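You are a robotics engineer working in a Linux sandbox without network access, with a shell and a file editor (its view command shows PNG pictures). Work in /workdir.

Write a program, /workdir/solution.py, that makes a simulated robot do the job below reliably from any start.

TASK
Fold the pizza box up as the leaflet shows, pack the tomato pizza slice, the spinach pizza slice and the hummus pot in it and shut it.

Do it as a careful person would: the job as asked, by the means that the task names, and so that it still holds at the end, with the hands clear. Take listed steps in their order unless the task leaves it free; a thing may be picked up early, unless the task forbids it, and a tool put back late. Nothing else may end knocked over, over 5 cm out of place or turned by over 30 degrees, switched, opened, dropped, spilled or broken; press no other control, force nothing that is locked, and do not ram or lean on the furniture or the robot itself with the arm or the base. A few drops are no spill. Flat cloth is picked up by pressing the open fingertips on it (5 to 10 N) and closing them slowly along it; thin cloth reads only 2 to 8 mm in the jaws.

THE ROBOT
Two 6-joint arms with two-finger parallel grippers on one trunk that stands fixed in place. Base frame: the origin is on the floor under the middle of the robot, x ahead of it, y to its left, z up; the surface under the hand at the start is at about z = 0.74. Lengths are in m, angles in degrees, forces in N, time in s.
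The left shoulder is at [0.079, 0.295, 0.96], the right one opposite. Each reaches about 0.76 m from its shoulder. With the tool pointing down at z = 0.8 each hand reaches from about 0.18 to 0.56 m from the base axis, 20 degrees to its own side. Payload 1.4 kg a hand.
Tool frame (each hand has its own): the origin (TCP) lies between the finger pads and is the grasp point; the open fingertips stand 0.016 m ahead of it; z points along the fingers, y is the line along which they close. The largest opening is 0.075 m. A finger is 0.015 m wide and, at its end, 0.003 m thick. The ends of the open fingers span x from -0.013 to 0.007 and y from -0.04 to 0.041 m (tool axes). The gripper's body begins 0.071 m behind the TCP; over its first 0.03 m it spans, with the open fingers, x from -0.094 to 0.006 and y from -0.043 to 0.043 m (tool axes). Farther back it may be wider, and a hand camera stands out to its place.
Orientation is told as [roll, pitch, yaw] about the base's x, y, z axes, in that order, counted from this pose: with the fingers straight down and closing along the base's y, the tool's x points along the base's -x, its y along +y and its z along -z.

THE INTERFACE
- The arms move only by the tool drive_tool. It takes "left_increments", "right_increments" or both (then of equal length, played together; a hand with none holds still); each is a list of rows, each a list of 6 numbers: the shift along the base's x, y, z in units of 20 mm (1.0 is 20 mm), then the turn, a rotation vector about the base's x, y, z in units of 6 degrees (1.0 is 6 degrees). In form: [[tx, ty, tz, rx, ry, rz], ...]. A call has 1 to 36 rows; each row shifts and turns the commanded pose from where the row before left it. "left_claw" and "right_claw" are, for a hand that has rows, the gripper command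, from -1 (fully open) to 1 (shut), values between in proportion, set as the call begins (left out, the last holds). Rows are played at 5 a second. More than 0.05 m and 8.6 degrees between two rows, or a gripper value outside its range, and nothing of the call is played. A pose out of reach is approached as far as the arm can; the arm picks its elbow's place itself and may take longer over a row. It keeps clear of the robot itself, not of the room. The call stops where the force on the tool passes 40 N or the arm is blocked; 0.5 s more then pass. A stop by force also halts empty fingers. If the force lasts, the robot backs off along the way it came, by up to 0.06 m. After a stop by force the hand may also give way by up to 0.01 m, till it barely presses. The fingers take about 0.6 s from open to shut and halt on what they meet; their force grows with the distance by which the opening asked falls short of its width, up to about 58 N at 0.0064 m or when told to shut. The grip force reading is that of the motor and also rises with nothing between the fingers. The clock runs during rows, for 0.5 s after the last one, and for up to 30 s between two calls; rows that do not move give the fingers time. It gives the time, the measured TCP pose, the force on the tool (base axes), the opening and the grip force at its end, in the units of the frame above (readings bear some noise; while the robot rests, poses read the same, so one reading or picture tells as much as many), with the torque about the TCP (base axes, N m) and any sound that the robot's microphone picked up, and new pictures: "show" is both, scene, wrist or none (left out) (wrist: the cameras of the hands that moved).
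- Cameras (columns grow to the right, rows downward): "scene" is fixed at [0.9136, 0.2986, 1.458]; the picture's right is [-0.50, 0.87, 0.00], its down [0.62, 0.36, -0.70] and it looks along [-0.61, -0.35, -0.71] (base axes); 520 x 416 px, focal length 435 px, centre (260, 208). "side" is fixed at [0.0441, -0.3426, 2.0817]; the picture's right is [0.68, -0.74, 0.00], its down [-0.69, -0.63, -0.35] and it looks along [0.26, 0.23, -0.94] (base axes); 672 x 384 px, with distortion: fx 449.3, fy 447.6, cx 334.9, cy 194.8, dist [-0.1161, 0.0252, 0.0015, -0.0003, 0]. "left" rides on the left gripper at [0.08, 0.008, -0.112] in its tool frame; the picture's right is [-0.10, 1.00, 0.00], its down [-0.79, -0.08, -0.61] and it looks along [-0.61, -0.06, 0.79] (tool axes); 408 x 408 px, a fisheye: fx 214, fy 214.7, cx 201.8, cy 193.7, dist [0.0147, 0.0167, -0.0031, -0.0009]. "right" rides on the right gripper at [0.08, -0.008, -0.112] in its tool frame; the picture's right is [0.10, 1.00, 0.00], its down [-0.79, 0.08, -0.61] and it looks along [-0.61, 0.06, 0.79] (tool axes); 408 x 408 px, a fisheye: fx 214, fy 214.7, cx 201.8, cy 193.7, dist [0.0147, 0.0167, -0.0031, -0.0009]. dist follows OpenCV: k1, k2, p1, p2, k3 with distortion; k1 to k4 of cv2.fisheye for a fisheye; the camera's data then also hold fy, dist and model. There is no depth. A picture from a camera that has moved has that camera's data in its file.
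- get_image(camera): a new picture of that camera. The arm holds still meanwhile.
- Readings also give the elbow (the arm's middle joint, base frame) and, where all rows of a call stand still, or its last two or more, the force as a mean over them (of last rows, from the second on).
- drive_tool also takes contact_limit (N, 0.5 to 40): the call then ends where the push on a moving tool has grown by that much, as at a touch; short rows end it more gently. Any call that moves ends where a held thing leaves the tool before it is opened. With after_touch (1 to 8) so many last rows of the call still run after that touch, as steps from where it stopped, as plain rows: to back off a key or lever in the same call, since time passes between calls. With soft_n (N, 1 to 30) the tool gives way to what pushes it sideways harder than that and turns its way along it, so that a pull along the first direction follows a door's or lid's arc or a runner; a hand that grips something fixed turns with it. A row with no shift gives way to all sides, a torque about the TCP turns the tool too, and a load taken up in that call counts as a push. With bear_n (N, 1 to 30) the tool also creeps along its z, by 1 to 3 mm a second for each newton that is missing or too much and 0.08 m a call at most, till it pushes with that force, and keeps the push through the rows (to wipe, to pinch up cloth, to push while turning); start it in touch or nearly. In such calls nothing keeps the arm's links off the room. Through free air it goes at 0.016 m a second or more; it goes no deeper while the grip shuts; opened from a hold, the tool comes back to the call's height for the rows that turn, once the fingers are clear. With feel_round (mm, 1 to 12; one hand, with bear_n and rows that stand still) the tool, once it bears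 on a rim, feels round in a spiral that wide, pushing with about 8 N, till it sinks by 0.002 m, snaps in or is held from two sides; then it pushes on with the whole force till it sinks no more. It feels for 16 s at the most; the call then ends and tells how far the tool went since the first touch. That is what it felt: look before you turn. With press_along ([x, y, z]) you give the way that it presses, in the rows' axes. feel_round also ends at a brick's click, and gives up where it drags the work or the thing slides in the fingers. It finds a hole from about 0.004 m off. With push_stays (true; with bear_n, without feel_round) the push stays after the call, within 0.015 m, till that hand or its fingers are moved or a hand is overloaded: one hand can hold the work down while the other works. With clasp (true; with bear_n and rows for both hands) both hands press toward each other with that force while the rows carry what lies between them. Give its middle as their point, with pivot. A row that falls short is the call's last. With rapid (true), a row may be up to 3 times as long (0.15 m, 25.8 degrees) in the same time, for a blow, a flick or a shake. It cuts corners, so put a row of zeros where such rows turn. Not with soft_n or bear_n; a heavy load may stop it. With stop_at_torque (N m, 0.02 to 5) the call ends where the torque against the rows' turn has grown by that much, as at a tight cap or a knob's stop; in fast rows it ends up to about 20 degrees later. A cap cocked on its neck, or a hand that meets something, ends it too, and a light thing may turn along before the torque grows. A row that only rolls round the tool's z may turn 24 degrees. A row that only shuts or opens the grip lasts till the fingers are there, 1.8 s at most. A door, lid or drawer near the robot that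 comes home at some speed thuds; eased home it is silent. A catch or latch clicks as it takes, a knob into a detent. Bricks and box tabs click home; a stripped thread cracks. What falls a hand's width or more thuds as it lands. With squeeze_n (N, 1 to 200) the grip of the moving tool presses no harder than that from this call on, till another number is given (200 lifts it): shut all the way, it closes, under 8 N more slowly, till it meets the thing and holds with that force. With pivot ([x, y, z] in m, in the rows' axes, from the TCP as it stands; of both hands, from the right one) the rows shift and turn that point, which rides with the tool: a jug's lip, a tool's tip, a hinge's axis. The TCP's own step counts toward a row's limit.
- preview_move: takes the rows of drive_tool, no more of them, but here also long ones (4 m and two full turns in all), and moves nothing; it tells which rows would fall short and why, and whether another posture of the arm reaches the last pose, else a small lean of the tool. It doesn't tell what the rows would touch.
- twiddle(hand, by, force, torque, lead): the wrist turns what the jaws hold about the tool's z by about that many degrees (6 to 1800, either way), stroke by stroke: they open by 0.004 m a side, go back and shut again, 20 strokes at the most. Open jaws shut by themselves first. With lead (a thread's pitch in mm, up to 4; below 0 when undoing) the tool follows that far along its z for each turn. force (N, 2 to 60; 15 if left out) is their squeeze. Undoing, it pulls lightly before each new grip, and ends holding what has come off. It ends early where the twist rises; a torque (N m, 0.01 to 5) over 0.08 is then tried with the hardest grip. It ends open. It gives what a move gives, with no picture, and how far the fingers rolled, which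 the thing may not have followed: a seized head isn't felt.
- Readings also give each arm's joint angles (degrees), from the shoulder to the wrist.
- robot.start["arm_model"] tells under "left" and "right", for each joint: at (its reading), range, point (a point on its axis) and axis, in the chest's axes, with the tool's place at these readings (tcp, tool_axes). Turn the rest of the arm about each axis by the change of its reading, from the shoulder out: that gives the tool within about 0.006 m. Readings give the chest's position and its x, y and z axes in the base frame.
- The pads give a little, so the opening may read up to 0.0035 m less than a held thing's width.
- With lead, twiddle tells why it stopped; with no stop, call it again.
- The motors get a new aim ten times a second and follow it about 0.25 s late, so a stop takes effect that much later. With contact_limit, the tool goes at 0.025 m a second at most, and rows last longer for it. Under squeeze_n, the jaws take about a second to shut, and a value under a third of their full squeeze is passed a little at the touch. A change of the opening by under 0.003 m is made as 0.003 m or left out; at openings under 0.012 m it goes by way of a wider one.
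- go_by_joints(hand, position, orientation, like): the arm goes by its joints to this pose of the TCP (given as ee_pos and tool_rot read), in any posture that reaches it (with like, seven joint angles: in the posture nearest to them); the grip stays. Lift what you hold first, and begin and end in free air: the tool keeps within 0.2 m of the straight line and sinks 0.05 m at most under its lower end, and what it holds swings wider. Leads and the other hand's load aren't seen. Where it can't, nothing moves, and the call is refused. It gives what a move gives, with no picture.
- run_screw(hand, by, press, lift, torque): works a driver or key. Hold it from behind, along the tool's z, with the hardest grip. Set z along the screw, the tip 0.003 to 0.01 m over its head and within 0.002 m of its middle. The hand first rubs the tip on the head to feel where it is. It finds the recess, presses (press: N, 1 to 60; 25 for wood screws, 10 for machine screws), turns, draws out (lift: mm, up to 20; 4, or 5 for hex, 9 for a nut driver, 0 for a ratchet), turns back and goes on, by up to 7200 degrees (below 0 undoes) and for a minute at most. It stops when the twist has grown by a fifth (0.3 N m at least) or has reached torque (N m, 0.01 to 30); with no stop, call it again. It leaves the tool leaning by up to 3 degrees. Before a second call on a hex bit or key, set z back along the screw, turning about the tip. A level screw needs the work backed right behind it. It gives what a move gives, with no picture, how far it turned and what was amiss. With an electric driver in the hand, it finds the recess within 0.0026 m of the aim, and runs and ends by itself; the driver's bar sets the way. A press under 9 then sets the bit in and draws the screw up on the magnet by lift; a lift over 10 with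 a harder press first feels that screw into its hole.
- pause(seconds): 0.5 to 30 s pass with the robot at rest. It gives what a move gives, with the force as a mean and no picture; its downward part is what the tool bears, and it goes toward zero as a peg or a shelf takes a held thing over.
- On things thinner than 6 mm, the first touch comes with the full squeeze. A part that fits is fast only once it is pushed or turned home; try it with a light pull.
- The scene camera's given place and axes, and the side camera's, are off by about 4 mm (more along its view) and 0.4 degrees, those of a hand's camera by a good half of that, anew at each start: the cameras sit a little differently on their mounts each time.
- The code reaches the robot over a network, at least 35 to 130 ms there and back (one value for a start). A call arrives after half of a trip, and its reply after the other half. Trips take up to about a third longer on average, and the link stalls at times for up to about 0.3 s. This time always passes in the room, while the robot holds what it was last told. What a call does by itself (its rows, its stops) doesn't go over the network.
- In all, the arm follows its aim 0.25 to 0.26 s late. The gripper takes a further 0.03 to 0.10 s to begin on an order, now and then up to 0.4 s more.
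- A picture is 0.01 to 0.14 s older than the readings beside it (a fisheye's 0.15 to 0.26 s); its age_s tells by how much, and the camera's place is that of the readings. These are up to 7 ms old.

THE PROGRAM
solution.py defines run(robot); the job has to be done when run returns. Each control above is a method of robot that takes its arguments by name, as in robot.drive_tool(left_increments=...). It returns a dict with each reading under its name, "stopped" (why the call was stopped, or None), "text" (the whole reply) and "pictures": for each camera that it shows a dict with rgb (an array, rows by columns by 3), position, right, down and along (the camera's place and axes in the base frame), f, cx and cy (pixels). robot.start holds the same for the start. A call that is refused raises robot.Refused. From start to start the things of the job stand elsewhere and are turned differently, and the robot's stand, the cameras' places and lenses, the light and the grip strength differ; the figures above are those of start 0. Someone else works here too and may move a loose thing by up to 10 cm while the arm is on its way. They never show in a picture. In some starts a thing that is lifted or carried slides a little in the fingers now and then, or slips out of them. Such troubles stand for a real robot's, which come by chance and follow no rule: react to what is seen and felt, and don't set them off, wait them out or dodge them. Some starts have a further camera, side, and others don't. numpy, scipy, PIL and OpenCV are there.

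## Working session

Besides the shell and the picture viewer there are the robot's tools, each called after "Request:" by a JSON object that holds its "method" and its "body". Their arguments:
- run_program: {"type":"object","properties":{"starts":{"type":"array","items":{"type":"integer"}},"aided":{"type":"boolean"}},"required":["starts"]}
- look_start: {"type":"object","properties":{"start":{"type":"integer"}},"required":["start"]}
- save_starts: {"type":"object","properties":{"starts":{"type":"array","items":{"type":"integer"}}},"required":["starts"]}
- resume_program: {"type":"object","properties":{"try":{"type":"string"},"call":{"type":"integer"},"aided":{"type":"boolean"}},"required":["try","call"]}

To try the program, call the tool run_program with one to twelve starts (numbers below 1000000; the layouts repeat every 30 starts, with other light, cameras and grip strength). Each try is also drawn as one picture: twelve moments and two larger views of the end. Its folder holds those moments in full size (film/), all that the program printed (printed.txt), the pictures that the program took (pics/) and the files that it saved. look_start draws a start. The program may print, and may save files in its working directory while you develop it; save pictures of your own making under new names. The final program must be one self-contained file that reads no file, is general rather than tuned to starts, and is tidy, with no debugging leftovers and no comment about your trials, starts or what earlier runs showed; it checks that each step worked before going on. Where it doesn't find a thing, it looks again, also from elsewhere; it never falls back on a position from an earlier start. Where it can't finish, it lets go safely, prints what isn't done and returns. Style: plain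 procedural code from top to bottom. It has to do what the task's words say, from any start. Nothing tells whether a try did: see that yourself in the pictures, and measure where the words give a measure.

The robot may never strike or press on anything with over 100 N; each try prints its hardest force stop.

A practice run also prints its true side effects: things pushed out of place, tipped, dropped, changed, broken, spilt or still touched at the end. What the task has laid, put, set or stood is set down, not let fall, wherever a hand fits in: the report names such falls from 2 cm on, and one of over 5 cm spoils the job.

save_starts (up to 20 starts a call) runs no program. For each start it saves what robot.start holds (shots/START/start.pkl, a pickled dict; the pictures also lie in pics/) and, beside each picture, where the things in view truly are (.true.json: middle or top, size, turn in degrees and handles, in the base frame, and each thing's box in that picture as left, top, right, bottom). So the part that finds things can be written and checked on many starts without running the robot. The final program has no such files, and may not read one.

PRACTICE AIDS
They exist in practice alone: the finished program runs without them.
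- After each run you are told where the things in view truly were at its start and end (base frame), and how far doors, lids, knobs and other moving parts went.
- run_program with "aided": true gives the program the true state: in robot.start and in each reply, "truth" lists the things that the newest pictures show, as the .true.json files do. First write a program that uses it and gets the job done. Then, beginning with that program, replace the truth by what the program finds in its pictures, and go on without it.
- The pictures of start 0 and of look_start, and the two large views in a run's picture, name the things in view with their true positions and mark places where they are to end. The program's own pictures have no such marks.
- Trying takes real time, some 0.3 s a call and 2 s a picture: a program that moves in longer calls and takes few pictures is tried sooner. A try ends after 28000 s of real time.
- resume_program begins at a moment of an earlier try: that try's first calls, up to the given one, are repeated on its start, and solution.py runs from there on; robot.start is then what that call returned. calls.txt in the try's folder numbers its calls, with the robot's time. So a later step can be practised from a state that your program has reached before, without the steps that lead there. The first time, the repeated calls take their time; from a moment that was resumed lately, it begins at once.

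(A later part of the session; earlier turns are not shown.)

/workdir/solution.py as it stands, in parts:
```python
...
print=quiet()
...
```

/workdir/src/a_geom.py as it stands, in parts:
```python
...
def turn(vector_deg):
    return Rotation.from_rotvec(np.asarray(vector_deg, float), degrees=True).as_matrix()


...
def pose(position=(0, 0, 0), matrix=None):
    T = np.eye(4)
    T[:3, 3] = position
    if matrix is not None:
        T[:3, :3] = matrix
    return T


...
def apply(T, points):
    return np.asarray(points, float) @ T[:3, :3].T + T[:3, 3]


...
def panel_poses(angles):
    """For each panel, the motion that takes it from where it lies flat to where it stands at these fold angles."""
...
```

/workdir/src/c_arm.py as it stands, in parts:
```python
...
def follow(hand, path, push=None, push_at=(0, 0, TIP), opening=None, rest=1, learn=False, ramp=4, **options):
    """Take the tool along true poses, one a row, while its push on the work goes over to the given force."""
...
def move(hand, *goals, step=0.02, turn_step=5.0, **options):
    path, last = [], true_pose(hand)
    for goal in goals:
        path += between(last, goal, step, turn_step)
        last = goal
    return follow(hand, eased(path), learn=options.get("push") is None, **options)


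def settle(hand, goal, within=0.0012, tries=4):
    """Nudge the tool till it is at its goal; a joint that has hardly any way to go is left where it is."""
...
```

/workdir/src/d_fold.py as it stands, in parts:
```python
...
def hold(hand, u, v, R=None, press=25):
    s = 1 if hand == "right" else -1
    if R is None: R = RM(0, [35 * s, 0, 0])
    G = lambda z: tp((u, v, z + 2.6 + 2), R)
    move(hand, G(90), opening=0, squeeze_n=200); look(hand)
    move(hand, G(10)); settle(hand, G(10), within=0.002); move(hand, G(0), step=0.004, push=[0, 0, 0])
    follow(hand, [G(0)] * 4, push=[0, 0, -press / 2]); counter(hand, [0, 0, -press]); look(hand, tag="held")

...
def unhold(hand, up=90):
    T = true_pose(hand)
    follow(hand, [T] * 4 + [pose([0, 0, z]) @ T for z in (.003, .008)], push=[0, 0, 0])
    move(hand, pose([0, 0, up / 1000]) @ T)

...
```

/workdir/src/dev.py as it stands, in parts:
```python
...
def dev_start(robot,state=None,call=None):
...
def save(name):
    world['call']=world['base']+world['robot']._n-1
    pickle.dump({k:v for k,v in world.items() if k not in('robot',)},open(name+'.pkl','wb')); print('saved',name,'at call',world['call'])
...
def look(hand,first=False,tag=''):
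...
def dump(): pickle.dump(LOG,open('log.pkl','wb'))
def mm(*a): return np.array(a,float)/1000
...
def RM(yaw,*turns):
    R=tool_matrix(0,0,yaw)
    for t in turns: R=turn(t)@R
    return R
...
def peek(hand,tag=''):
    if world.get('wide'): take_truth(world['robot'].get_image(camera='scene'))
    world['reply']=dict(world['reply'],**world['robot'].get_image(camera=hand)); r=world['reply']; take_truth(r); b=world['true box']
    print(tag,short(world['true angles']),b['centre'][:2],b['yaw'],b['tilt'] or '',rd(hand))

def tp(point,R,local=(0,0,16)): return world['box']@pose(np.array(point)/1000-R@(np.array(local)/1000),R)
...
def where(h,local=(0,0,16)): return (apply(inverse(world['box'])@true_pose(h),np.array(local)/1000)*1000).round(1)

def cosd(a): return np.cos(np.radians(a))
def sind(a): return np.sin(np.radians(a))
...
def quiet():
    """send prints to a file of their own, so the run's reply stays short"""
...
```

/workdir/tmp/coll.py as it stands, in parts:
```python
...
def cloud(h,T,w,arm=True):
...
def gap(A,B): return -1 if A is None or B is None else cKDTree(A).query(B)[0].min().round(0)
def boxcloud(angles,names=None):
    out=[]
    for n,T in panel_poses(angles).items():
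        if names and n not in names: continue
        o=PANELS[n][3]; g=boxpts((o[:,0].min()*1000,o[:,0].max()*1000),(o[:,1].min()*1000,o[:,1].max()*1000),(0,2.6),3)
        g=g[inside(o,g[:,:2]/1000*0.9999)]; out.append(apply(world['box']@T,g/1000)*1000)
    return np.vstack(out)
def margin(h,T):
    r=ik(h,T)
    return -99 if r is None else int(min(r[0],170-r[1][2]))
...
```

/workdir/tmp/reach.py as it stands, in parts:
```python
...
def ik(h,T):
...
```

```bash
cd /workdir && cat src/dev.py src/b_track.py solution.py tmp/q.sh
```

```text
from a_geom import *
from b_track import *
from c_arm import *
import pickle, copy, os
np.set_printoptions(suppress=True,linewidth=200,precision=2)
TRUE={'pizza box right side':'near side','pizza box left side':'far side','pizza box right front ear':'near front ear','pizza box left front ear':'far front ear','pizza box right back ear':'near back ear','pizza box left back ear':'far back ear','pizza box front wall':'front','pizza box wall top':'top','pizza box inner wall':'inner','pizza box back wall':'back','pizza box lid':'lid','pizza box lid flap':'flap','pizza box right lid wing':'near wing','pizza box left lid wing':'far wing'}
def take_truth(reply):
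    for t in reply.get('truth',[]):
        if t['name'] in TRUE: world['true angles'][TRUE[t['name']]]=t['now']
        if t['name']=='pizza box': world['true box']=t
def short(a): return {"".join(w[0] for w in k.split()) if " " in k else k:round(float(v)) for k,v in a.items() if abs(v)>0.9}
LOG=[]
def dev_start(robot,state=None,call=None):
    world['base']=0
    if state:
        w=pickle.load(open(state,'rb')); world.update(w); world.update(robot=robot,reply=robot.start); world['base']=(call or w['call'])
        for h in HANDS: world[h]['push']=np.r_[world[h]['push'],0,0,0][:6]
        return
    start_arms(robot); world['true angles']={}; take_truth(robot.start); b=world['true box']
    world['box']=pose([*b['centre'][:2],0.74],turn([0,0,b['yaw']-180])); world['angles']={}
    for h in HANDS: look(h,first=True)
def save(name):
    world['call']=world['base']+world['robot']._n-1
    pickle.dump({k:v for k,v in world.items() if k not in('robot',)},open(name+'.pkl','wb')); print('saved',name,'at call',world['call'])
def make_view(hand,picture,spread):
    arm=world[hand]; T,J=forward(hand,true_joints(hand))
    mount=inverse(read_pose(world['reply'],hand))@camera_pose(picture)
    A=J*np.r_[[np.pi/180]*3,[1]*3][:,None]
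    light,free=prepare(picture)
    return dict(picture=picture,pose=T@mount,mount=mount,centre=T[:3,3],light=light,free=free,covariance=A@np.diag((spread*np.array([.3,.5,.5,.8,.8,.8]))**2)@A.T+np.diag([1e-3]*3+[.1]*3)**2)
def look(hand,first=False,tag=''):
    if not first: world['reply']=dict(world['reply'],**world['robot'].get_image(camera=hand))
    reply=world['reply']; take_truth(reply)
    v=make_view(hand,reply['pictures'][hand],3 if first else 1)
    b=world['true box']; B=pose([*b['centre'][:2],0.74],turn([0,0,b['yaw']-180]))
    ang=dict(world['true angles'])
    before=true_pose(hand)
    LOG.append(dict(hand=hand,reply=reply,view={k:copy.copy(x) for k,x in v.items() if k not in('light','free')},box=B,angles=dict(ang),tag=tag))
    B2,a2,sd=fit_box([v],B,ang,[.0005,.0005,.0002,.1,.1,.3],{},reaches=(25,16,10,6,4,3,3) if first else (10,6,4,3,3))
    T=v['pose']@inverse(v['mount']); q=true_joints(hand)
    if len(v['matched'])>40: world[hand]['offset']=world[hand]['offset']+solve(hand,T,q)[0]-q
    world['box']=B2; world['angles']=ang
    LOG[-1].update(pose=v['pose'],box2=B2)
    Tb=inverse(B2)@true_pose(hand); o=reply[hand+'_opening']
    print('look',tag,hand,len(v['matched']),'/',v['expected'],'corr',(pose_error(true_pose(hand),before)[:3]*1000).round(1),'tips',(apply(Tb,[[0,-o/2,TIP],[0,o/2,TIP]])*1000).round(1).tolist(),short(ang),b['centre'],b['yaw'],b['tilt'],'F',reply[hand+'_force'],'g',reply[hand+'_grasp_force'])
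def dump(): pickle.dump(LOG,open('log.pkl','wb'))
def mm(*a): return np.array(a,float)/1000
def inbox(point,rpy,finger=0,opening=0): return world['box']@tip_pose(np.array(point)/1000,tool_matrix(*rpy),finger,opening)
def RM(yaw,*turns):
    R=tool_matrix(0,0,yaw)
    for t in turns: R=turn(t)@R
    return R
def at(point,R,finger=0,opening=0): return world['box']@tip_pose(np.array(point)/1000,R,finger,opening/1000)
def peek(hand,tag=''):
    if world.get('wide'): take_truth(world['robot'].get_image(camera='scene'))
    world['reply']=dict(world['reply'],**world['robot'].get_image(camera=hand)); r=world['reply']; take_truth(r); b=world['true box']
    print(tag,short(world['true angles']),b['centre'][:2],b['yaw'],b['tilt'] or '',rd(hand))

def tp(point,R,local=(0,0,16)): return world['box']@pose(np.array(point)/1000-R@(np.array(local)/1000),R)
def err(h,G): print('   err',(world['box'][:3,:3].T@pose_error(G,true_pose(h))[:3]*1000).round(1))
def where(h,local=(0,0,16)): return (apply(inverse(world['box'])@true_pose(h),np.array(local)/1000)*1000).round(1)

def cosd(a): return np.cos(np.radians(a))
def sind(a): return np.sin(np.radians(a))
def rd(h): r=world['reply']; return f"w {r[h+'_opening']*1000:.1f} g {r[h+'_grasp_force']} F {r[h+'_force']}"

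import builtins
def quiet():
    """send prints to a file of their own, so the run's reply stays short"""
    f=open('out.txt','w'); old=builtins.print
    def p(*a,**k): k['file']=f; old(*a,**k); f.flush()
    import c_arm,dev,sys
    for m in list(sys.modules.values()):
        if getattr(m,'__file__',None) and '/workdir/src' in m.__file__: m.print=p
    return p

def preview(paths):
    call={}; n=max(len(p) for p in paths.values())
    for h,p in paths.items():
        last=world[h]['command']; rows=[]
        for T in p+p[-1:]*(n-len(p)):
            e=pose_error(T,last); rows.append(np.r_[e[:3]/0.02,np.degrees(e[3:])/6].round(5).tolist()); last=T
        call[h+'_increments']=rows
    return world['robot'].preview_move(**call)

SEEN={}
def short(a):
    out={}
    for k,v in a.items():
        if abs(v-SEEN.get(k,0))>0.9: SEEN[k]=v; out["".join(w[0] for w in k.split()) if " " in k else k]=round(float(v))
    return out
from a_geom import *


# ---------------------------------------------------------------- fitting the box to pictures

def rim_samples(step=0.004):
    """Points along the cut edges of the blank: panel number, place, direction and outward normal."""
    rows = []
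    for number, (_, _, _, outline) in enumerate(PANELS.values()):
        for a, b in zip(outline, np.roll(outline, -1, 0)):
            length = np.linalg.norm(b - a)
            along = (b - a) / length
            out = np.array([along[1], -along[0]])
            count = int(length / step)
            for i in range(count if length > 0.008 else 0):
                point = a + (b - a) * (i + 0.5) / count
                if not any(inside(panel[3], point + out * 0.0005) for panel in PANELS.values()):
                    rows.append([number, *point, MID, *along, 0, *out, 0])
    rows = np.array(rows)
    return rows[:, 0].astype(int), rows[:, 1:4], rows[:, 4:7], rows[:, 7:10]


RIM_PANEL, RIM_POINT, RIM_ALONG, RIM_OUT = rim_samples()


def chain(name):
    return [] if name == "floor" else chain(PANELS[name][0]) + [name]


MOVED_BY = np.array([[hinge in chain(name) for hinge in HINGES] for name in PANELS])


def first_hit(poses, eye, points, skip):
    """For rays from the eye through the points: how far along they first meet a panel (1 is at the point)."""
    nearest = np.full(len(points), np.inf)
    for number, name in enumerate(PANELS):
        back = inverse(poses[name])
        start = apply(back, eye)
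        ray = apply(back, points) - start
        face = CARD if start[2] > MID else 0.0
        t = (face - start[2]) / (ray[:, 2] + 1e-12)
        hit = (t > 0) & (skip != number) & inside(PANELS[name][3], start[:2] + t[:, None] * ray[:, :2])
        nearest = np.where(hit, np.minimum(nearest, t), nearest)
    return nearest


def rim_in_space(box, angles, eye):
    """The rim points as seen from the eye: places on the silhouette, directions, normals, and the panels' poses."""
    poses = {name: box @ T for name, T in panel_poses(angles).items()}
    T = np.array(list(poses.values()))[RIM_PANEL]
    R = T[:, :3, :3]
    point = np.einsum("nij,nj->ni", R, RIM_POINT) + T[:, :3, 3]
    along, out = np.einsum("nij,nj->ni", R, RIM_ALONG), np.einsum("nij,nj->ni", R, RIM_OUT)
    sight = eye - point
    facing = np.sign((sight * R[:, :, 2]).sum(1))
    point = point - (np.sign((sight * out).sum(1)) * facing * MID)[:, None] * R[:, :, 2]
    return point, along, out, poses


def prepare(picture):
    """Brightness for finding edges, and a map of what is neither the robot's dark body nor outside the lens."""
    rgb = picture["rgb"].astype(np.float32)
    light = cv2.GaussianBlur(0.4 * rgb[..., 1] + 0.6 * rgb[..., 2], (0, 0), 0.6)
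    soft = cv2.GaussianBlur(rgb, (0, 0), 1.0)
    dark = soft[..., 0] < 55
    return light, 1 - cv2.dilate(dark.astype(np.uint8), np.ones((5, 5), np.uint8)).astype(np.float32)


def find_rim(view, box, angles, reach):
    """Look for the card's edge across each visible rim point. Gives the points' numbers, pixels and directions."""
    picture, eye, back = view["picture"], view["pose"][:3, 3], inverse(view["pose"])
    point, along, out, poses = rim_in_space(box, angles, eye)
    pixel = project(picture, apply(back, point))
    tangent = project(picture, apply(back, point + along * 1e-3)) - pixel
    outward = project(picture, apply(back, point + out * 1e-3)) - pixel
    normal = np.stack([tangent[:, 1], -tangent[:, 0]], 1) / (np.linalg.norm(tangent, axis=1)[:, None] + 1e-9)
    normal *= np.where((normal * outward).sum(1) < 0, -1, 1)[:, None]
    height, width = picture["rgb"].shape[:2]
    seen = (pixel > 3).all(1) & (pixel < [width - 4, height - 4]).all(1) & (apply(back, point)[:, 2] > 0.01)
    seen &= first_hit(poses, eye, point, RIM_PANEL) > 1 - 0.002 / np.linalg.norm(point - eye, axis=1)
    aside = np.cross(along, point - eye)
    aside *= (np.sign((aside * out).sum(1)) / (np.linalg.norm(aside, axis=1) + 1e-12))[:, None]
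    clear = np.isinf(first_hit(poses, eye, point + aside * 0.002, RIM_PANEL))
    clear &= np.isinf(first_hit(poses, eye, point + aside * 0.005, RIM_PANEL))
    index = np.where(seen & clear)[0]
    if len(index) == 0:
        return index, pixel[index], normal[index], 0
    steps = np.arange(-reach - 3, reach + 3.01, 0.5)
    line = pixel[index, None] + steps[None, :, None] * normal[index, None]
    light, free = sample(view["light"], line), sample(view["free"], line) > 0.9
    slope = ((light[:, 4:] - light[:, :-4]) / (np.median(light, 1)[:, None] + 20))[:, 2:-2]
    slope *= free[:, :-8] & free[:, 8:] & free[:, 4:-4]
    steps = steps[4:-4]
    j = np.clip(np.argmax(slope * np.exp(-0.3 * (steps / reach) ** 2), 1), 1, len(steps) - 2)
    i = np.arange(len(j))
    a, b, c = slope[i, j - 1], slope[i, j], slope[i, j + 1]
    shift = steps[j] + 0.5 * np.clip(0.5 * (a - c) / (a - 2 * b + c - 1e-9), -1, 1)
    good = (b > 0.1) & (a > 0) & (c > 0)
    found = pixel[index] + shift[:, None] * normal[index]
    return index[good], found[good], normal[index][good], int(free[:, free.shape[1] // 2].sum())


def fit_box(views, box, angles, box_spread, angle_spread, reaches=(16, 10, 6, 4, 3, 3)):
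    """Adjust the box's pose, its fold angles and the cameras' poses till the card's edges match the pictures."""
    size = 6 + len(HINGES)
    prior = np.zeros((size + 6 * len(views),) * 2)
    spreads = np.r_[box_spread, [angle_spread.get(name, 0.3) for name in HINGES]]
    prior[:size, :size] = np.diag(spreads ** -2.0)
    for k, view in enumerate(views):
        prior[size + 6 * k:size + 6 * k + 6, size + 6 * k:size + 6 * k + 6] = np.linalg.inv(view["covariance"])
    angles, moved = dict(angles), np.zeros(len(prior))
    for reach in reaches:
        matches = [find_rim(view, box, angles, reach) for view in views]
        scale = max(0.6, reach / 5)
        for _ in range(3):
            rows, errors = [], []
            for k, (view, (index, found, normal, _)) in enumerate(zip(views, matches)):
                back = inverse(view["pose"])
                point, _, _, poses = rim_in_space(box, angles, view["pose"][:3, 3])
                point = point[index]
                pixel = project(view["picture"], apply(back, point))
                slope = np.stack([((project(view["picture"], apply(back, point + d)) - pixel) * normal).sum(1) / 1e-4
                                  for d in np.eye(3) * 1e-4], 1)
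                row = np.zeros((len(index), len(prior)))
                row[:, :3], row[:, 3:6] = slope, np.radians(np.cross(point - box[:3, 3], slope))
                for j, name in enumerate(HINGES):
                    parent, crease, axis, _ = PANELS[name]
                    lever = np.cross(poses[parent][:3, :3] @ axis, point - apply(poses[parent], crease))
                    row[:, 6 + j] = np.radians((lever * slope).sum(1)) * MOVED_BY[RIM_PANEL[index], j]
                row[:, size + 6 * k:size + 6 * k + 3] = -slope
                row[:, size + 6 * k + 3:size + 6 * k + 6] = -np.radians(np.cross(point - view["centre"], slope))
                rows.append(row)
                errors.append(((pixel - found) * normal).sum(1))
            J, error = np.vstack(rows), np.concatenate(errors)
            weight = 0.25 / (scale ** 2 + error ** 2)
            information = J.T @ (J * weight[:, None]) + prior
            step = -np.linalg.solve(information, J.T @ (weight * error) + prior @ moved)
            moved += step
            box = pose(step[:3]) @ about(box[:3, 3], step[3:6]) @ box
            for j, name in enumerate(HINGES):
                angles[name] = angles.get(name, 0.0) + step[6 + j]
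            for k, view in enumerate(views):
                d = step[size + 6 * k:size + 6 * k + 6]
                view["pose"] = pose(d[:3]) @ about(view["centre"], d[3:]) @ view["pose"]
    for view, match, error in zip(views, matches, errors):
        view["matched"], view["expected"] = match[0][np.abs(error) < 1.0], match[3]
    return box, angles, np.sqrt(np.diag(np.linalg.inv(information)))
import sys; sys.path.insert(0,'/workdir/src')
from d_fold import *
print=quiet()
def run(robot):
    dev_start(robot,'/workdir/runs/056_start28/flap.pkl'); world['strict']=True; world['wide']=True
    L=RM(0,[0,-8,0],[-18,0,0])
    unhold('left',70); hold('left',0,30,L,press=15)
    raise_lid(); unhold('left',110); save('raised')
    shut_lid()
    dump()
#!/bin/bash
/workdir/tmp/p.sh 900 300 | grep -v '^look  ' | sed -E -e 's/ w [07][0-9.]* g.*//' -e 's/ +/ /g' | tail -n ${1:-30} | cut -c1-${2:-200}
```

```bash
cd /workdir && cat tmp/p.sh; ls runs | tail -5; tmp/q.sh 40 220
```

```text
#!/bin/bash
# print the newest run's output, compactly
d=$(ls -d /workdir/runs/* | tail -1); sed -e 's/np.float64//g' -e "s/'//g" -e 's/, 0.741\]/]/' $d/out.txt | head -${1:-200} | cut -c1-${2:-220}
055_start28
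056_start28
057_start28
058_start28
059_start28
look held left 41 / 69 corr [ 2.1 -0.2 -0.1] tips [[0.2, 30.2, 5.4], [0.2, 30.2, 5.4]] {} [0.379, -0.043] -172.0 0 F [2.7, -1.8, 14.2] g 42.8
under [ -0.1 -291.9 5. ] {flap: 63} [0.379, -0.043] -172.0 
[ 15. 208.] [ 1.9 -283.8 56.6] {lid: 7, flap: 55} [0.379, -0.043] -172.0 
[ 30. 201.] [ 2.2 -264.7 100.4] {lid: 14, flap: 52} [0.379, -0.043] -172.0 
[ 45. 185.] [ 2.6 -218.2 134.5] {lid: 41, flap: 44} [0.379, -0.043] -172.0 
[ 58. 150.] [ -1. -153.9 133.7] {lid: 73} [0.379, -0.043] -172.0 
[ 70. 110.] [ -0.9 -116.3 106.4] {back: 10, lid: 87} [0.379, -0.043] -172.0 
[82. 75.] [ 1.1 -90.8 79.7] {back: 22, fw: 107, lid: 98, nw: 110} [0.379, -0.043] -172.0 
[94. 62.] [ 1. -75.5 67. ] {nbe: 154, back: 21, fw: 110, lid: 116, nw: 114} [0.379, -0.043] -172.0 
[99. 62.] [ 1.3 -73.4 65.2] {nbe: 156, lid: 119} [0.379, -0.043] -172.0 
back [ 1.6 -137.7 59.2] {nbe: 90, back: 8, fw: 98, lid: 74, nw: 104} [0.379, -0.043] -172.0 
look raised right 15 / 29 corr [0. 0. 0.] tips [[1.4, -180.0, 87.8], [1.4, -180.0, 87.8]] {lid: 63, flap: 34} [0.379, -0.043] -172.0 0 F [1.8, 1.2, -3.5] g 42.8
saved raised at call 707
holding [-1.9 79.1 53.7] {} [0.379, -0.043] -172.0 
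[-135. 102.] [ -0. -133.7 103.5] [ -0.2 -184.8 45.9] {lid: 78} [0.379, -0.043] -172.0 
[-105. 112.] [ 0.3 -102. 115.8] [ 0.1 -153. 58.2] {back: 10, fbe: 92, lid: 94} [0.379, -0.043] -172.0 
[-72. 117.] [ 0.3 -71.5 119.7] [ 0.3 -123.4 62.8] {front: 90, nbe: 131, back: 22, fbe: 137, fw: 104, lid: 96, nw: 108} [0.379, -0.043] -172.0 
[-48. 109.] [ -0. -48.1 108.2] [ 0.1 -103.4 54.6] {nbe: 149, back: 21, fbe: 155, fw: 108, lid: 111, nw: 113} [0.379, -0.043] -172.0 
[-28. 91.] [ -0.1 -32.8 88. ] [ 0. -94.1 41.4] {nbe: 162, back: 16, fbe: 165, lid: 127} [0.379, -0.043] -172.0 
[-19.5 75.5] [ 0.9 -19.4 85.1] [ 0. -82.7 41.3] {front: 89, nbe: 164, back: 18} [0.378, -0.032] -173.0 
look lowered left 30 / 53 corr [0. 0. 0.] tips [[-0.8, 125.1, 81.2], [-0.8, 125.1, 81.2]] {} [0.378, -0.032] -173.0 0 F [1.1, -1.6, -2.0] g 42.9
saved lowered at call 740
```

```bash
cd /workdir && cat tmp/coll.py tmp/reach.py tmp/mont.py tmp/lay.py; python3 tmp/lay.py
```

```text
import sys; sys.path.insert(0,'/workdir/tmp')
from reach import *
from scipy.spatial import cKDTree
def boxpts(x,y,z,n=6):
    g=np.stack(np.meshgrid(*[np.linspace(a,b,max(2,int(abs(b-a)/n)+1)) for a,b in (x,y,z)]),-1).reshape(-1,3); return g
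def cyl(a,b,r,n=8):
    a,b=np.array(a,float),np.array(b,float); d=unit(b-a); e=unit(np.cross(d,[.3,.5,.8])); f=np.cross(d,e)
    return np.array([a+(b-a)*t+rr*(e*np.cos(p)+f*np.sin(p)) for t in np.linspace(0,1,int(np.linalg.norm(b-a)/n)+2) for rr in ((r,r/2) if t in(0,1) else (r,)) for p in np.linspace(0,6.28,int(r*6.28/n)+3)])
Z=[16,-4,-33,-55,-70]; XM=[-8,-20,-45,-94,-94]; TH=[3,8,20,28,28]
FIN=np.array([(x,t*(1 if x>-30 else .55),z) for z in np.arange(16,-71,-4.) for x in np.linspace(6.5,np.interp(-z,-np.array(Z),XM),10) for t in (0,np.interp(-z,-np.array(Z),TH))])
BODY=np.vstack([boxpts((-94,6),(-43,43),(-71,-101),8),cyl((-44,0,-101),(-44,0,-200),31),cyl((-14,0,-125),(80,0,-112),5),boxpts((68,92),(-20,20),(-100,-124),8)])
def handpts(w): return np.vstack([FIN+[0,w/2,0],(FIN+[0,w/2,0])*[1,-1,1],BODY])
def cloud(h,T,w,arm=True):
    P=apply(T,handpts(w)/1000)*1000
    if not arm: return P
    r=ik(h,T)
    if r is None: return None
    a=world[h]; M=np.eye(4); pts=[]; ax=[]
    for p,x,ang in zip(a['points'],a['axes'],r[1]-a['at']):
        pts.append(apply(M,p)*1000); ax.append(M[:3,:3]@x); M=M@about(p,x*ang)
    c=apply(T,mm(-44,0,-166))*1000; d=unit(pts[4]-c)
    return np.vstack([P,cyl(c+d*25,c+d*78,33),cyl(pts[3]-ax[3]*40,pts[3]+ax[3]*40,38),cyl(pts[3],c+d*50,33),cyl(pts[2],pts[3],33,12),cyl(pts[1],pts[2],35,15)])
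def gap(A,B): return -1 if A is None or B is None else cKDTree(A).query(B)[0].min().round(0)
def boxcloud(angles,names=None):
    out=[]
    for n,T in panel_poses(angles).items():
        if names and n not in names: continue
        o=PANELS[n][3]; g=boxpts((o[:,0].min()*1000,o[:,0].max()*1000),(o[:,1].min()*1000,o[:,1].max()*1000),(0,2.6),3)
        g=g[inside(o,g[:,:2]/1000*0.9999)]; out.append(apply(world['box']@T,g/1000)*1000)
    return np.vstack(out)
def margin(h,T):
    r=ik(h,T)
    return -99 if r is None else int(min(r[0],170-r[1][2]))
if __name__=='__main__':
    world['box']=pose([0.388,-0.124,0.74],turn([0,0,5]))
    for ln,L,v in (('used',RM(-15,[-33,-10,0]),45),('y0l35',RM(0,[-35,0,0]),50),('y0l40',RM(0,[-40,0,0]),50),('y-20',RM(-20,[-40,-10,0]),50),('y-90',RM(-90,[-35,0,0]),50),('y-90',RM(-90,[-45,0,0]),50)):
        A=cloud('left',tp((0,v,4),L),0)
        for lean,vp in ((15,-25),(25,-35),(35,-35)):
            R=RM(90,[lean,0,0])
            print(ln,margin('left',tp((0,v,4),L)),lean,vp,[[gap(A,cloud('right',tp((s*u,vp,z),R,(7,-s*37.5,16)),75)) for u,z in((146,80),(146,4),(91,35),(55,12),(100,80))] for s in (1,-1)],[margin('right',tp((u,vp,4),R)) for u in(110,-110)])
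import pickle,sys,numpy as np
sys.path.insert(0,'/workdir/src')
from dev import *
class R: start=pickle.load(open('/workdir/shots/0/start.pkl','rb'))
start_arms(R)
def ik(h,T):
    a=world[h]; best=None
    az=np.degrees(np.arctan2(T[1,3]-a['points'][0][1],T[0,3]-a['points'][0][0]))
    for q6 in (-90,0,90):
        q=np.array([az*(1 if h=='right' else -1),45,90,45,90,q6]); q,ok=solve(h,T,q)
        q[5]=(q[5]+180)%360-180
        m=np.minimum(q-a['range'][:,0],a['range'][:,1]-q).min()
        if ok and (best is None or m>best[0]): best=(m,q)
    return best
if __name__=='__main__':
    print(world['left']['axes'].round(2),world['left']['range'])
    h='right'
    for yaw in (0,90,-90):
      for tilt in (-20,-10,0,10,20,30,45):
        ok=[]
        for r in np.arange(0.1,0.8,0.02):
            b=ik(h,tip_pose([0.06+r,-0.3,0.745],turn([0,-tilt,0])@tool_matrix(0,0,yaw)))
            if b and b[0]>3 and b[1][2]<165: ok.append(r)
        print('yaw',yaw,'tilt',tilt,np.round([min(ok),max(ok)],2) if ok else None, ik(h,tip_pose([0.06+max(ok),-0.3,0.745],turn([0,-tilt,0])@tool_matrix(0,0,yaw)))[1] if ok else '')
import sys,cv2,numpy as np
# usage: mont.py cols scale file[:x0,y0,x1,y1] ...
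cols=int(sys.argv[1]); sc=float(sys.argv[2]); ims=[]
for f in sys.argv[3:]:
    f,_,c=f.partition(':'); im=cv2.imread(f)
    if c: x0,y0,x1,y1=map(int,c.split(',')); im=im[y0:y1,x0:x1]
    im=cv2.resize(im,None,fx=sc,fy=sc,interpolation=cv2.INTER_CUBIC); cv2.putText(im,f.split('/')[-1][:-4],(3,14),0,0.5,(0,0,255),1); ims.append(im)
H=max(i.shape[0] for i in ims);W=max(i.shape[1] for i in ims)
ims=[cv2.copyMakeBorder(i,0,H-i.shape[0],0,W-i.shape[1],0) for i in ims]
while len(ims)%cols: ims.append(ims[0]*0)
cv2.imwrite('/workdir/tmp/a.png',np.vstack([np.hstack(ims[r:r+cols]) for r in range(0,len(ims),cols)]))
import json,glob,numpy as np
def truth(s):
    d={}
    for f in sorted(glob.glob(f'/workdir/shots/{s}/pics/*.true.json')):
        j=json.load(open(f))
        for t in (j if isinstance(j,list) else j['things']):
            if t['name']=='leaflet' and t['centre'][1]>0.3: continue
            d.setdefault(t['name'],t)
    return d
if __name__=='__main__':
  for s in range(30):
    d=truth(s); b=d['pizza box']; g=lambda n:(d[n]['centre'][:2],int(d[n]['yaw'])) if n in d else None
    print(s,b['centre'][:2],int((b['yaw'])%360-180),'leaf',g('leaflet'),'T',g('tomato pizza slice'),'S',g('spinach pizza slice'),'H',g('hummus pot')[0] if g('hummus pot') else None,'rack',g('drying block'))
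0 [0.342, -0.09] -11 leaf None T ([0.26, 0.268], 170) S ([0.411, 0.136], -100) H [0.58, 0.241] rack ([0.425, 0.308], -90)
1 [0.458, -0.256] -16 leaf None T ([0.575, 0.103], 177) S ([0.463, 0.088], 120) H [0.353, 0.138] rack None
2 [0.433, -0.16] 18 leaf None T ([0.351, 0.131], -61) S ([0.591, 0.051], -79) H [0.64, -0.034] rack None
3 [0.407, -0.19] -5 leaf None T ([0.272, 0.158], 161) S ([0.474, 0.101], -12) H [0.616, 0.213] rack None
4 [0.491, -0.015] 22 leaf None T ([0.382, 0.283], -16) S ([0.521, 0.248], -113) H [0.633, 0.173] rack None
5 [0.397, -0.103] 21 leaf None T ([0.259, 0.2], 24) S ([0.404, 0.176], 72) H [0.589, 0.119] rack ([0.425, 0.308], -90)
6 [0.467, -0.195] -17 leaf None T ([0.413, 0.104], 150) S ([0.582, 0.051], -97) H [0.722, 0.125] rack None
7 [0.459, -0.171] -20 leaf None T ([0.36, 0.145], -29) S ([0.687, 0.049], 29) H [0.591, 0.056] rack None
8 [0.424, -0.109] 20 leaf None T ([0.349, 0.16], -122) S ([0.502, 0.089], -116) H [0.645, 0.088] rack None
9 [0.452, -0.178] -11 leaf None T ([0.363, 0.098], 111) S ([0.496, 0.054], -104) H [0.601, 0.039] rack ([0.525, 0.158], -90)
10 [0.498, -0.061] 5 leaf None T ([0.418, 0.335], -42) S ([0.636, 0.198], 4) H [0.441, 0.215] rack None
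11 [0.367, -0.184] 9 leaf None T ([0.42, 0.155], -94) S ([0.541, 0.013], 45) H [0.601, 0.128] rack None
12 [0.511, -0.16] -21 leaf None T ([0.342, 0.173], 49) S ([0.495, 0.155], -18) H [0.624, 0.238] rack None
13 [0.488, -0.26] 9 leaf None T ([0.54, 0.026], 126) S ([0.686, -0.092], -175) H [0.653, 0.013] rack None
14 [0.429, -0.143] -39 leaf None T ([0.331, 0.203], 167) S ([0.458, 0.129], -101) H [0.589, 0.051] rack ([0.475, 0.258], -90)
15 [0.363, -0.054] 15 leaf None T ([0.342, 0.187], -78) S ([0.25, 0.279], -95) H [0.462, 0.172] rack None
16 [0.474, -0.191] -8 leaf None T ([0.316, 0.094], 41) S ([0.451, 0.049], -80) H [0.309, 0.248] rack ([0.475, 0.258], -90)
17 [0.4, -0.163] 9 leaf None T ([0.333, 0.171], 178) S ([0.435, 0.13], -134) H [0.595, 0.078] rack None
18 [0.464, -0.076] -11 leaf None T ([0.352, 0.223], 156) S ([0.751, 0.155], -111) H [0.64, 0.117] rack ([0.525, 0.258], -90)
19 [0.503, -0.166] 0 leaf None T ([0.398, 0.042], 162) S ([0.504, 0.083], -33) H [0.64, 0.05] rack None
20 [0.453, -0.101] 7 leaf None T ([0.373, 0.178], -4) S ([0.525, 0.131], -103) H [0.601, 0.21] rack None
21 [0.339, -0.117] -14 leaf None T ([0.302, 0.148], -65) S ([0.447, 0.133], 21) H [0.57, 0.214] rack None
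22 [0.411, 0.02] -7 leaf None T ([0.315, 0.29], -130) S ([0.534, 0.253], -93) H [0.688, 0.189] rack None
23 [0.428, -0.204] -24 leaf None T ([0.379, 0.079], -173) S ([0.566, 0.077], 176) H [0.717, 0.188] rack None
24 [0.509, -0.148] -27 leaf None T ([0.4, 0.105], 125) S ([0.59, 0.11], -100) H [0.741, 0.125] rack ([0.575, 0.208], -90)
25 [0.476, -0.189] -1 leaf None T ([0.337, 0.105], 10) S ([0.475, 0.074], -115) H [0.62, 0.035] rack None
26 [0.434, -0.175] -24 leaf None T ([0.307, 0.162], 53) S ([0.509, 0.075], -88) H [0.605, 0.158] rack None
27 [0.471, -0.19] -4 leaf None T ([0.321, 0.158], -88) S ([0.345, 0.068], -112) H [0.519, 0.144] rack ([0.475, 0.258], -90)
28 [0.387, -0.124] 4 leaf None T ([0.326, 0.181], -153) S ([0.573, 0.091], 11) H [0.711, 0.115] rack None
29 [0.452, -0.122] -24 leaf None T ([0.383, 0.239], -170) S ([0.574, 0.12], 164) H [0.374, 0.123] rack None
```

```bash
cd /workdir/tmp && cat > t.py <<'E'
from coll import *
world['box']=pose([0.379,-0.043,0.74],turn([0,0,8]))
def wingpt(b,lam,r,d,s=-1):
    T=panel_poses({'back':b,'lid':lam})['lid']; return apply(T,mm(s*87,-130.8-r,1.3+d))*1000
ang={'far side':90,'near side':90,'front':90,'top':90,'inner':90,'far wing':90,'near wing':90,'flap':50,'far back ear':90,'near back ear':90,'far front ear':90,'near front ear':90}
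for ln,L,uv in (('y0',RM(0,[0,-8,0],[-20,0,0]),(0,20)),('y0u40',RM(0,[0,0,0],[-25,0,0]),(50,10)),('y-90',RM(-90,[-20,0,0]),(45,15)),('y-45',RM(-45,[-20,0,0]),(45,15))):
    GL=tp((*uv,4),L); A=cloud('left',GL,0); print(ln,'margin',margin('left',GL))
    for b,lam,lean in ((0,0,25),(30,0,5),(60,0,-15),(92,0,-35),(92,-10,-20)):
        G=tp(wingpt(b,lam,50,20),RM(90,[lean,0,0]),(0,0,8)); C=cloud('right',G,3)
        bx=boxcloud(dict(ang,back=b,lid=lam),['lid','flap']); 
        print('   ',b,lam,lean,'hands',gap(A,C),'right-lid',gap(bx,C),'left-lid',gap(boxcloud(dict(ang,back=b,lid=lam),['lid','flap','far wing','near wing']),A),'m',margin('right',G))
E
python3 t.py
```

```text
y0 margin 67
    0 0 25 hands 143.0 right-lid 9.0 left-lid 151.0 m 26
    30 0 5 hands 97.0 right-lid 9.0 left-lid 145.0 m 40
    60 0 -15 hands 29.0 right-lid 9.0 left-lid 110.0 m 35
    92 0 -35 hands 1.0 right-lid 3.0 left-lid 51.0 m 14
    92 -10 -20 hands 1.0 right-lid 9.0 left-lid 61.0 m 26
y0u40 margin 60
    0 0 25 hands 166.0 right-lid 9.0 left-lid 141.0 m 26
    30 0 5 hands 116.0 right-lid 9.0 left-lid 135.0 m 40
    60 0 -15 hands 53.0 right-lid 9.0 left-lid 103.0 m 35
    92 0 -35 hands 2.0 right-lid 3.0 left-lid 45.0 m 14
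    92 -10 -20 hands 7.0 right-lid 9.0 left-lid 55.0 m 26
y-90 margin 55
    0 0 25 hands 98.0 right-lid 9.0 left-lid 131.0 m 26
    30 0 5 hands 60.0 right-lid 9.0 left-lid 96.0 m 40
    60 0 -15 hands 17.0 right-lid 9.0 left-lid 53.0 m 35
    92 0 -35 hands 1.0 right-lid 3.0 left-lid 1.0 m 14
    92 -10 -20 hands 2.0 right-lid 9.0 left-lid 5.0 m 26
y-45 margin 52
    0 0 25 hands 148.0 right-lid 9.0 left-lid 138.0 m 26
    30 0 5 hands 114.0 right-lid 9.0 left-lid 103.0 m 40
    60 0 -15 hands 45.0 right-lid 9.0 left-lid 51.0 m 35
    92 0 -35 hands 2.0 right-lid 3.0 left-lid 1.0 m 14
    92 -10 -20 hands 17.0 right-lid 9.0 left-lid 5.0 m 26
```

```bash
cd /workdir && cat >> src/d_fold.py <<'E'

def raise_back(hand="right", top=104, pull=3.5):
    B = world["box"][:3, :3]; at_ = mm(0, 0, 30)
    def G(t, back=0): return tp((0, -81.5 - 202.7 * cosd(t), 1.3 + 202.7 * sind(t)), RM(0, [20 - 0.52 * t, 0, 0]), (0, 0, 30 + back))
    move(hand, G(0, 70), opening=0.06, squeeze_n=200); look(hand)
    move(hand, G(0, 1), step=0.01); settle(hand, G(0), within=0.002); peek(hand, f"around {where(hand)}")
    follow(hand, [G(0)] * 6, opening=0, squeeze_n=30); peek(hand, f"pinched {where(hand)}")
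    def F(t): return B @ (np.array([0, -cosd(t), sind(t)]) * pull + np.array([0, sind(t), cosd(t)]) * min(0.9, t / 40))
    for ts in np.linspace(2, top, 40).reshape(8, 5):
        follow(hand, [G(t) for t in ts], push=[F(t) for t in ts], push_at=at_); peek(hand, f"{ts[-1]:.0f} {where(hand, (0, 0, 30))}")
    ts = np.linspace(top, 55, 14)[1:]
    follow(hand, [G(t) for t in ts], ramp=12); peek(hand, f"back {where(hand, (0, 0, 30))}")
    follow(hand, [G(55)] * 3, opening=0.06, squeeze_n=200)
    move(hand, G(55, 70)); look(hand, tag="raised")
E
cat > solution.py <<'E'
import sys; sys.path.insert(0,'/workdir/src')
from d_fold import *
print=quiet()
def run(robot):
    dev_start(robot,'/workdir/runs/056_start28/flap.pkl'); world['strict']=True; world['wide']=True
    L=RM(0,[0,-8,0],[-20,0,0])
    unhold('left',70); hold('left',0,10,L,press=20)
    raise_back(); unhold('left',110); save('raised')
    dump()
E
```

```text
(no output)
```

Request:
{"method": "resume_program", "body": {"try": "056_start28", "call": 659, "aided": true}}

```text
start 28: the program ran to its end; ended at 974 s after 49 calls; force stops 0; side effects: none; picture: runs/060_start28/film.png
truly, at the start (base frame, m): pizza box middle [0.387, -0.124, 0.741], turned -176.0 degrees; tomato pizza slice middle [0.326, 0.181, 0.748], turned -153.0 degrees; pizza box inside top [0.387, -0.126, 0.743], turned -176.0 degrees; spinach pizza slice middle [0.573, 0.091, 0.748], turned 11.0 degrees; hummus pot middle [0.711, 0.115, 0.75], turned -168.0 degrees; pizza box right side middle [0.271, -0.133, 0.741], turned to 0.0 degrees (shut 90.0, open 0.0); burner body middle [0.463, 0.58, 0.788], turned -90.0 degrees; pizza box right front ear middle [0.263, -0.026, 0.741], turned to -0.0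 degrees (shut 90.0, open 0.0); small flame crown middle [0.298, 0.412, 0.75], turned -90.0 degrees; pizza box front wall middle [0.379, -0.018, 0.741], turned to -0.0 degrees (shut 90.0, open 0.0); pizza box wall top middle [0.377, 0.01, 0.741], turned to -0.0 degrees (shut 90.0, open 0.0); pizza box right back ear middle [0.28, -0.238, 0.741], turned to 0.0 degrees (shut 90.0, open 0.0); pizza box back wall middle [0.395, -0.23, 0.741], turned to -0.0 degrees (shut 90.0, open 0.0); pizza box inner wall middle [0.375, 0.037, 0.741], turned to 0.0 degrees (shut 90.0, open 0.0); enamel ring middle [0.408, 0.377, 0.747], turned -90.0 degrees; small enamel disc middle [0.298, 0.34, 0.747], turned -90.0 degrees
truly, at the end (base frame, m): pizza box middle [0.379, -0.043, 0.741], turned -172.0 degrees; tomato pizza slice middle [0.326, 0.181, 0.748], turned -153.0 degrees; pizza box inside top [0.379, -0.045, 0.743], turned -172.0 degrees; spinach pizza slice middle [0.573, 0.091, 0.748], turned 11.0 degrees; hummus pot middle [0.711, 0.115, 0.75], turned -168.0 degrees; pizza box wall top middle [0.368, 0.035, 0.79], turned to 92.3 degrees (shut 90.0, open 0.0); pizza box inner wall middle [0.369, 0.031, 0.766], turned to 86.9 degrees (shut 90.0, open 0.0); pizza box front wall middle [0.368, 0.038, 0.766], turned to 89.4 degrees (shut 90.0, open 0.0); pizza box right front ear middle [0.307, 0.026, 0.766], turned to 89.6 degrees (shut 90.0, open 0.0); pizza box right side middle [0.288, -0.056, 0.766], turned to 89.4 degrees (shut 90.0, open 0.0); pizza box left side middle [0.47, -0.031, 0.766], turned to 89.4 degrees (shut 90.0, open 0.0); pizza box right back ear middle [0.326, -0.133, 0.766], turned to 82.7 degrees (shut 90.0, open 0.0); pizza box left back ear middle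 [0.454, -0.116, 0.766], turned to 82.0 degrees (shut 90.0, open 0.0); pizza box back wall middle [0.394, -0.147, 0.749], turned to 18.5 degrees (shut 90.0, open 0.0); pizza box lid flap middle [0.418, -0.323, 0.825], turned to 43.5 degrees (shut 90.0, open 0.0); pizza box right lid wing middle [0.324, -0.25, 0.8], turned to 103.5 degrees (shut 90.0, open 0.0)
truly, parts that move: pizza box right side turns from 90 (shut) to 0 (open) degrees: 0 at the start, 0 to 90.3 on the way, 89.4 at the end; pizza box right front ear turns from 90 (shut) to 0 (open) degrees: -0 at the start, -0 to 89.6 on the way, 89.6 at the end; pizza box front wall turns from 90 (shut) to 0 (open) degrees: -0 at the start, -0 to 89.4 on the way, 89.4 at the end; pizza box wall top turns from 90 (shut) to 0 (open) degrees: -0 at the start, -0 to 92.3 on the way, 92.3 at the end; pizza box right back ear turns from 90 (shut) to 0 (open) degrees: 0 at the start, 0 to 87.4 on the way, 82.7 at the end; pizza box back wall turns from 90 (shut) to 0 (open) degrees: -0 at the start, -0 to 60.2 on the way, 18.5 at the end; pizza box inner wall turns from 90 (shut) to 0 (open) degrees: 0 at the start, 0 to 86.9 on the way, 86.9 at the end; pizza box left back ear turns from 90 (shut) to 0 (open) degrees: 81.5 at the start, 81.5 to 87.4 on the way, 82 at the end
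```

```bash
cd /workdir && tmp/q.sh 40 220
```

```text
look held left 71 / 83 corr [ 2.7 -0.7 0.6] tips [[1.5, 10.1, 5.8], [1.5, 10.1, 5.8]] {} [0.379, -0.043] -172.0 0 F [1.2, -1.0, 18.0] g 42.7
around [ -0.5 -289.1 16.5] {} [0.379, -0.043] -172.0 w 59.7 g 0.1 F [-0.4, -1.2, 2.3]
pinched [ 0.2 -286.5 17. ] {flap: 68} [0.379, -0.043] -172.0 w 2.6 g 28.2 F [-2.3, 0.6, 0.6]
12 [ -0.6 -278.4 45.7] {lid: 6, flap: 61} [0.379, -0.043] -172.0 w 2.3 g 26.4 F [6.6, 0.8, -3.5]
26 [ -0.3 -263.3 87.8] {back: 17, lid: 11, flap: 55} [0.379, -0.043] -172.0 w 2.3 g 27.6 F [-0.3, 0.8, -4.9]
39 [ -0.7 -239.9 125.7] {back: 26, lid: 16, flap: 48} [0.379, -0.043] -172.0 w 2.3 g 26.4 F [-0.2, 0.8, -6.4]
52 [ -0.5 -206. 160.6] {nbe: 86, back: 42, fbe: 86, lid: 13, flap: 41} [0.379, -0.043] -172.0 w 2.3 g 27.2 F [-1.7, -0.2, -6.6]
65 [ -0.3 -166.6 184.7] {nbe: 87, back: 56, fbe: 87, flap: 35} [0.379, -0.043] -172.0 w 2.3 g 27.4 F [-8.6, -4.1, -7.2]
stopped: None [right hand out of reach, approached as far as the arm can: row 3 (row 3: joint 4 at its end (1 is at the shoulder); short by 0.005 m and 1.0 degrees)]
78 [ -0.5 -155.7 190.6] {back: 60, lid: 11} [0.379, -0.043] -172.0 w 2.3 g 27.0 F [-8.0, -4.7, -5.8]
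stopped: None [right hand out of reach, approached as far as the arm can: row 2 (row 2: joint 4 at its end (1 is at the shoulder); short by 0.041 m and 7.0 degrees)]
91 [ -0.4 -154.7 191. ] {} [0.379, -0.043] -172.0 w 2.3 g 27.1 F [-4.0, -3.8, -3.7]
stopped: None [right hand out of reach, approached as far as the arm can: row 2 (row 2: joint 4 at its end (1 is at the shoulder); short by 0.03 m and 4.0 degrees)]
104 [ -0.4 -154.8 190.8] {flap: 36} [0.379, -0.043] -172.0 w 2.3 g 27.0 F [-5.4, -4.7, -4.7]
stopped: None [right hand out of reach, approached as far as the arm can: row 2 (row 2: joint 4 at its end (1 is at the shoulder); short by 0.033 m and 5.0 degrees)]
back [ -0.4 -155. 190.6] {flap: 38} [0.379, -0.043] -172.0 w 2.3 g 26.9 F [-6.5, -5.0, -4.7]
stopped: None [right hand out of reach, approached as far as the arm can: row 4 (row 4: joint 4 at its end (1 is at the shoulder); short by 0.009 m and 0.0 degrees)]
look raised right 85 / 151 corr [ 2.4 2.5 -2.4] tips [[-1.3, -214.5, 224.1], [-0.3, -155.6, 214.2]] {nbe: 83, back: 18, fbe: 82, flap: 44} [0.379, -0.043] -172.0 0 F [-4.8, -2.0, -2.7] g 0.1
saved raised at call 708
```

```bash
cd /workdir/tmp && cat > t.py <<'E'
from coll import *
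ang={'far side':90,'near side':90,'front':90,'top':90,'inner':90,'far wing':90,'near wing':90,'flap':50,'far back ear':90,'near back ear':90,'far front ear':90,'near front ear':90}
for c in ((0.379,-0.043,8),(0.44,-0.1,0),(0.44,0.0,-8),(0.36,-0.1,-5)):
  world['box']=pose([c[0],c[1],0.74],turn([0,0,c[2]]))
  A=cloud('left',tp((0,10,4),RM(0,[0,-8,0],[-20,0,0])),0)
  for tilt in (20,30,40):
   for u in (0,):
    def G(t): return tp((u, -81.5 - 202.7 * cosd(t), 1.3 + 202.7 * sind(t)), RM(0,[0,-tilt,0], [20 - 0.5 * t, 0, 0]), (0, 0, 30))
    print(c,tilt,u,[margin('right',G(t)) for t in (0,30,60,80,104)],gap(A,cloud('right',G(104),3)),ik('right',G(104))[1].round())
E
python3 t.py
```

```text
(0.379, -0.043, 8) 20 0 [53, 54, 38, 24, 3] 1.0 [ 49.  39.  61.  85. 127.  37.]
(0.379, -0.043, 8) 30 0 [41, 41, 52, 38, 18] 1.0 [ 52.  29.  78.  69. 133.  34.]
(0.379, -0.043, 8) 40 0 [30, 29, 40, 53, 35] 2.0 [ 54.  20.  94.  53. 138.  29.]
(0.44, -0.1, 0) 20 0 [62, 53, 37, 24, 3] 1.0 [ 38.  43.  54.  85. 127.  33.]
(0.44, -0.1, 0) 30 0 [49, 49, 52, 40, 21] 1.0 [ 40.  31.  75.  67. 132.  29.]
(0.44, -0.1, 0) 40 0 [37, 36, 45, 56, 39] 2.0 [ 42.  22.  92.  49. 137.  23.]Traceback (most recent call last):
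  File "/workdir/tmp/t.py", line 9, in <module>
    print(c,tilt,u,[margin('right',G(t)) for t in (0,30,60,80,104)],gap(A,cloud('right',G(104),3)),ik('right',G(104))[1].round())
                                                                                                   ~~~~~~~~~~~~~~~~~~^^^
TypeError: 'NoneType' object is not subscriptable
```

```bash
cd /workdir/tmp && cat > t.py <<'E'
from coll import *
for c in ((0.379,-0.043,8),(0.44,-0.1,0),(0.42,0.0,-8)):
  world['box']=pose([c[0],c[1],0.74],turn([0,0,c[2]]))
  for uv,tl,ll in (((0,0),8,25),((0,10),8,28),((50,0),0,25),((50,0),0,28),((-50,0),15,25)):
    A=cloud('left',tp((*uv,4),RM(0,[0,-tl,0],[-ll,0,0])),0); out=[]
    for tilt,u,k in ((30,0,.5),(30,0,.4),(30,-40,.5),(30,-40,.4),(30,40,.4)):
      def G(t): return tp((u, -81.5 - 202.7 * cosd(t), 1.3 + 202.7 * sind(t)), RM(0,[0,-tilt,0], [20 - k * t, 0, 0]), (0, 0, 30))
      out.append((margin('right',G(98)),float(gap(A,cloud('right',G(98),3)))))
    print(c,uv,tl,ll,margin('left',tp((*uv,4),RM(0,[0,-tl,0],[-ll,0,0]))),out)
E
python3 t.py
```

```text
(0.379, -0.043, 8) (0, 0) 8 25 67 [(24, 19.0), (31, 38.0), (22, 23.0), (30, 45.0), (31, 35.0)]
(0.379, -0.043, 8) (0, 10) 8 28 62 [(24, 38.0), (31, 57.0), (22, 41.0), (30, 63.0), (31, 55.0)]
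(0.379, -0.043, 8) (50, 0) 0 25 59 [(24, 31.0), (31, 51.0), (22, 48.0), (30, 74.0), (31, 39.0)]
(0.379, -0.043, 8) (50, 0) 0 28 63 [(24, 38.0), (31, 60.0), (22, 53.0), (30, 81.0), (31, 48.0)]
(0.379, -0.043, 8) (-50, 0) 15 25 51 [(24, 22.0), (31, 34.0), (22, 28.0), (30, 40.0), (31, 36.0)]
(0.44, -0.1, 0) (0, 0) 8 25 56 [(26, 15.0), (32, 34.0), (25, 19.0), (32, 42.0), (31, 31.0)]
(0.44, -0.1, 0) (0, 10) 8 28 58 [(26, 34.0), (32, 53.0), (25, 36.0), (32, 58.0), (31, 51.0)]
(0.44, -0.1, 0) (50, 0) 0 25 -99 [(26, -1.0), (32, -1.0), (25, -1.0), (32, -1.0), (31, -1.0)]
(0.44, -0.1, 0) (50, 0) 0 28 -99 [(26, -1.0), (32, -1.0), (25, -1.0), (32, -1.0), (31, -1.0)]
(0.44, -0.1, 0) (-50, 0) 15 25 68 [(26, 26.0), (32, 37.0), (25, 22.0), (32, 38.0), (31, 36.0)]
(0.42, 0.0, -8) (0, 0) 8 25 65 [(-7, 6.0), (9, 26.0), (-5, 1.0), (9, 27.0), (7, 23.0)]
(0.42, 0.0, -8) (0, 10) 8 28 65 [(-7, 24.0), (9, 44.0), (-5, 2.0), (9, 38.0), (7, 42.0)]
(0.42, 0.0, -8) (50, 0) 0 25 36 [(-7, 22.0), (9, 48.0), (-5, 12.0), (9, 49.0), (7, 33.0)]
(0.42, 0.0, -8) (50, 0) 0 28 39 [(-7, 24.0), (9, 55.0), (-5, 15.0), (9, 52.0), (7, 41.0)]
(0.42, 0.0, -8) (-50, 0) 15 25 56 [(-7, 14.0), (9, 31.0), (-5, 11.0), (9, 29.0), (7, 42.0)]
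```

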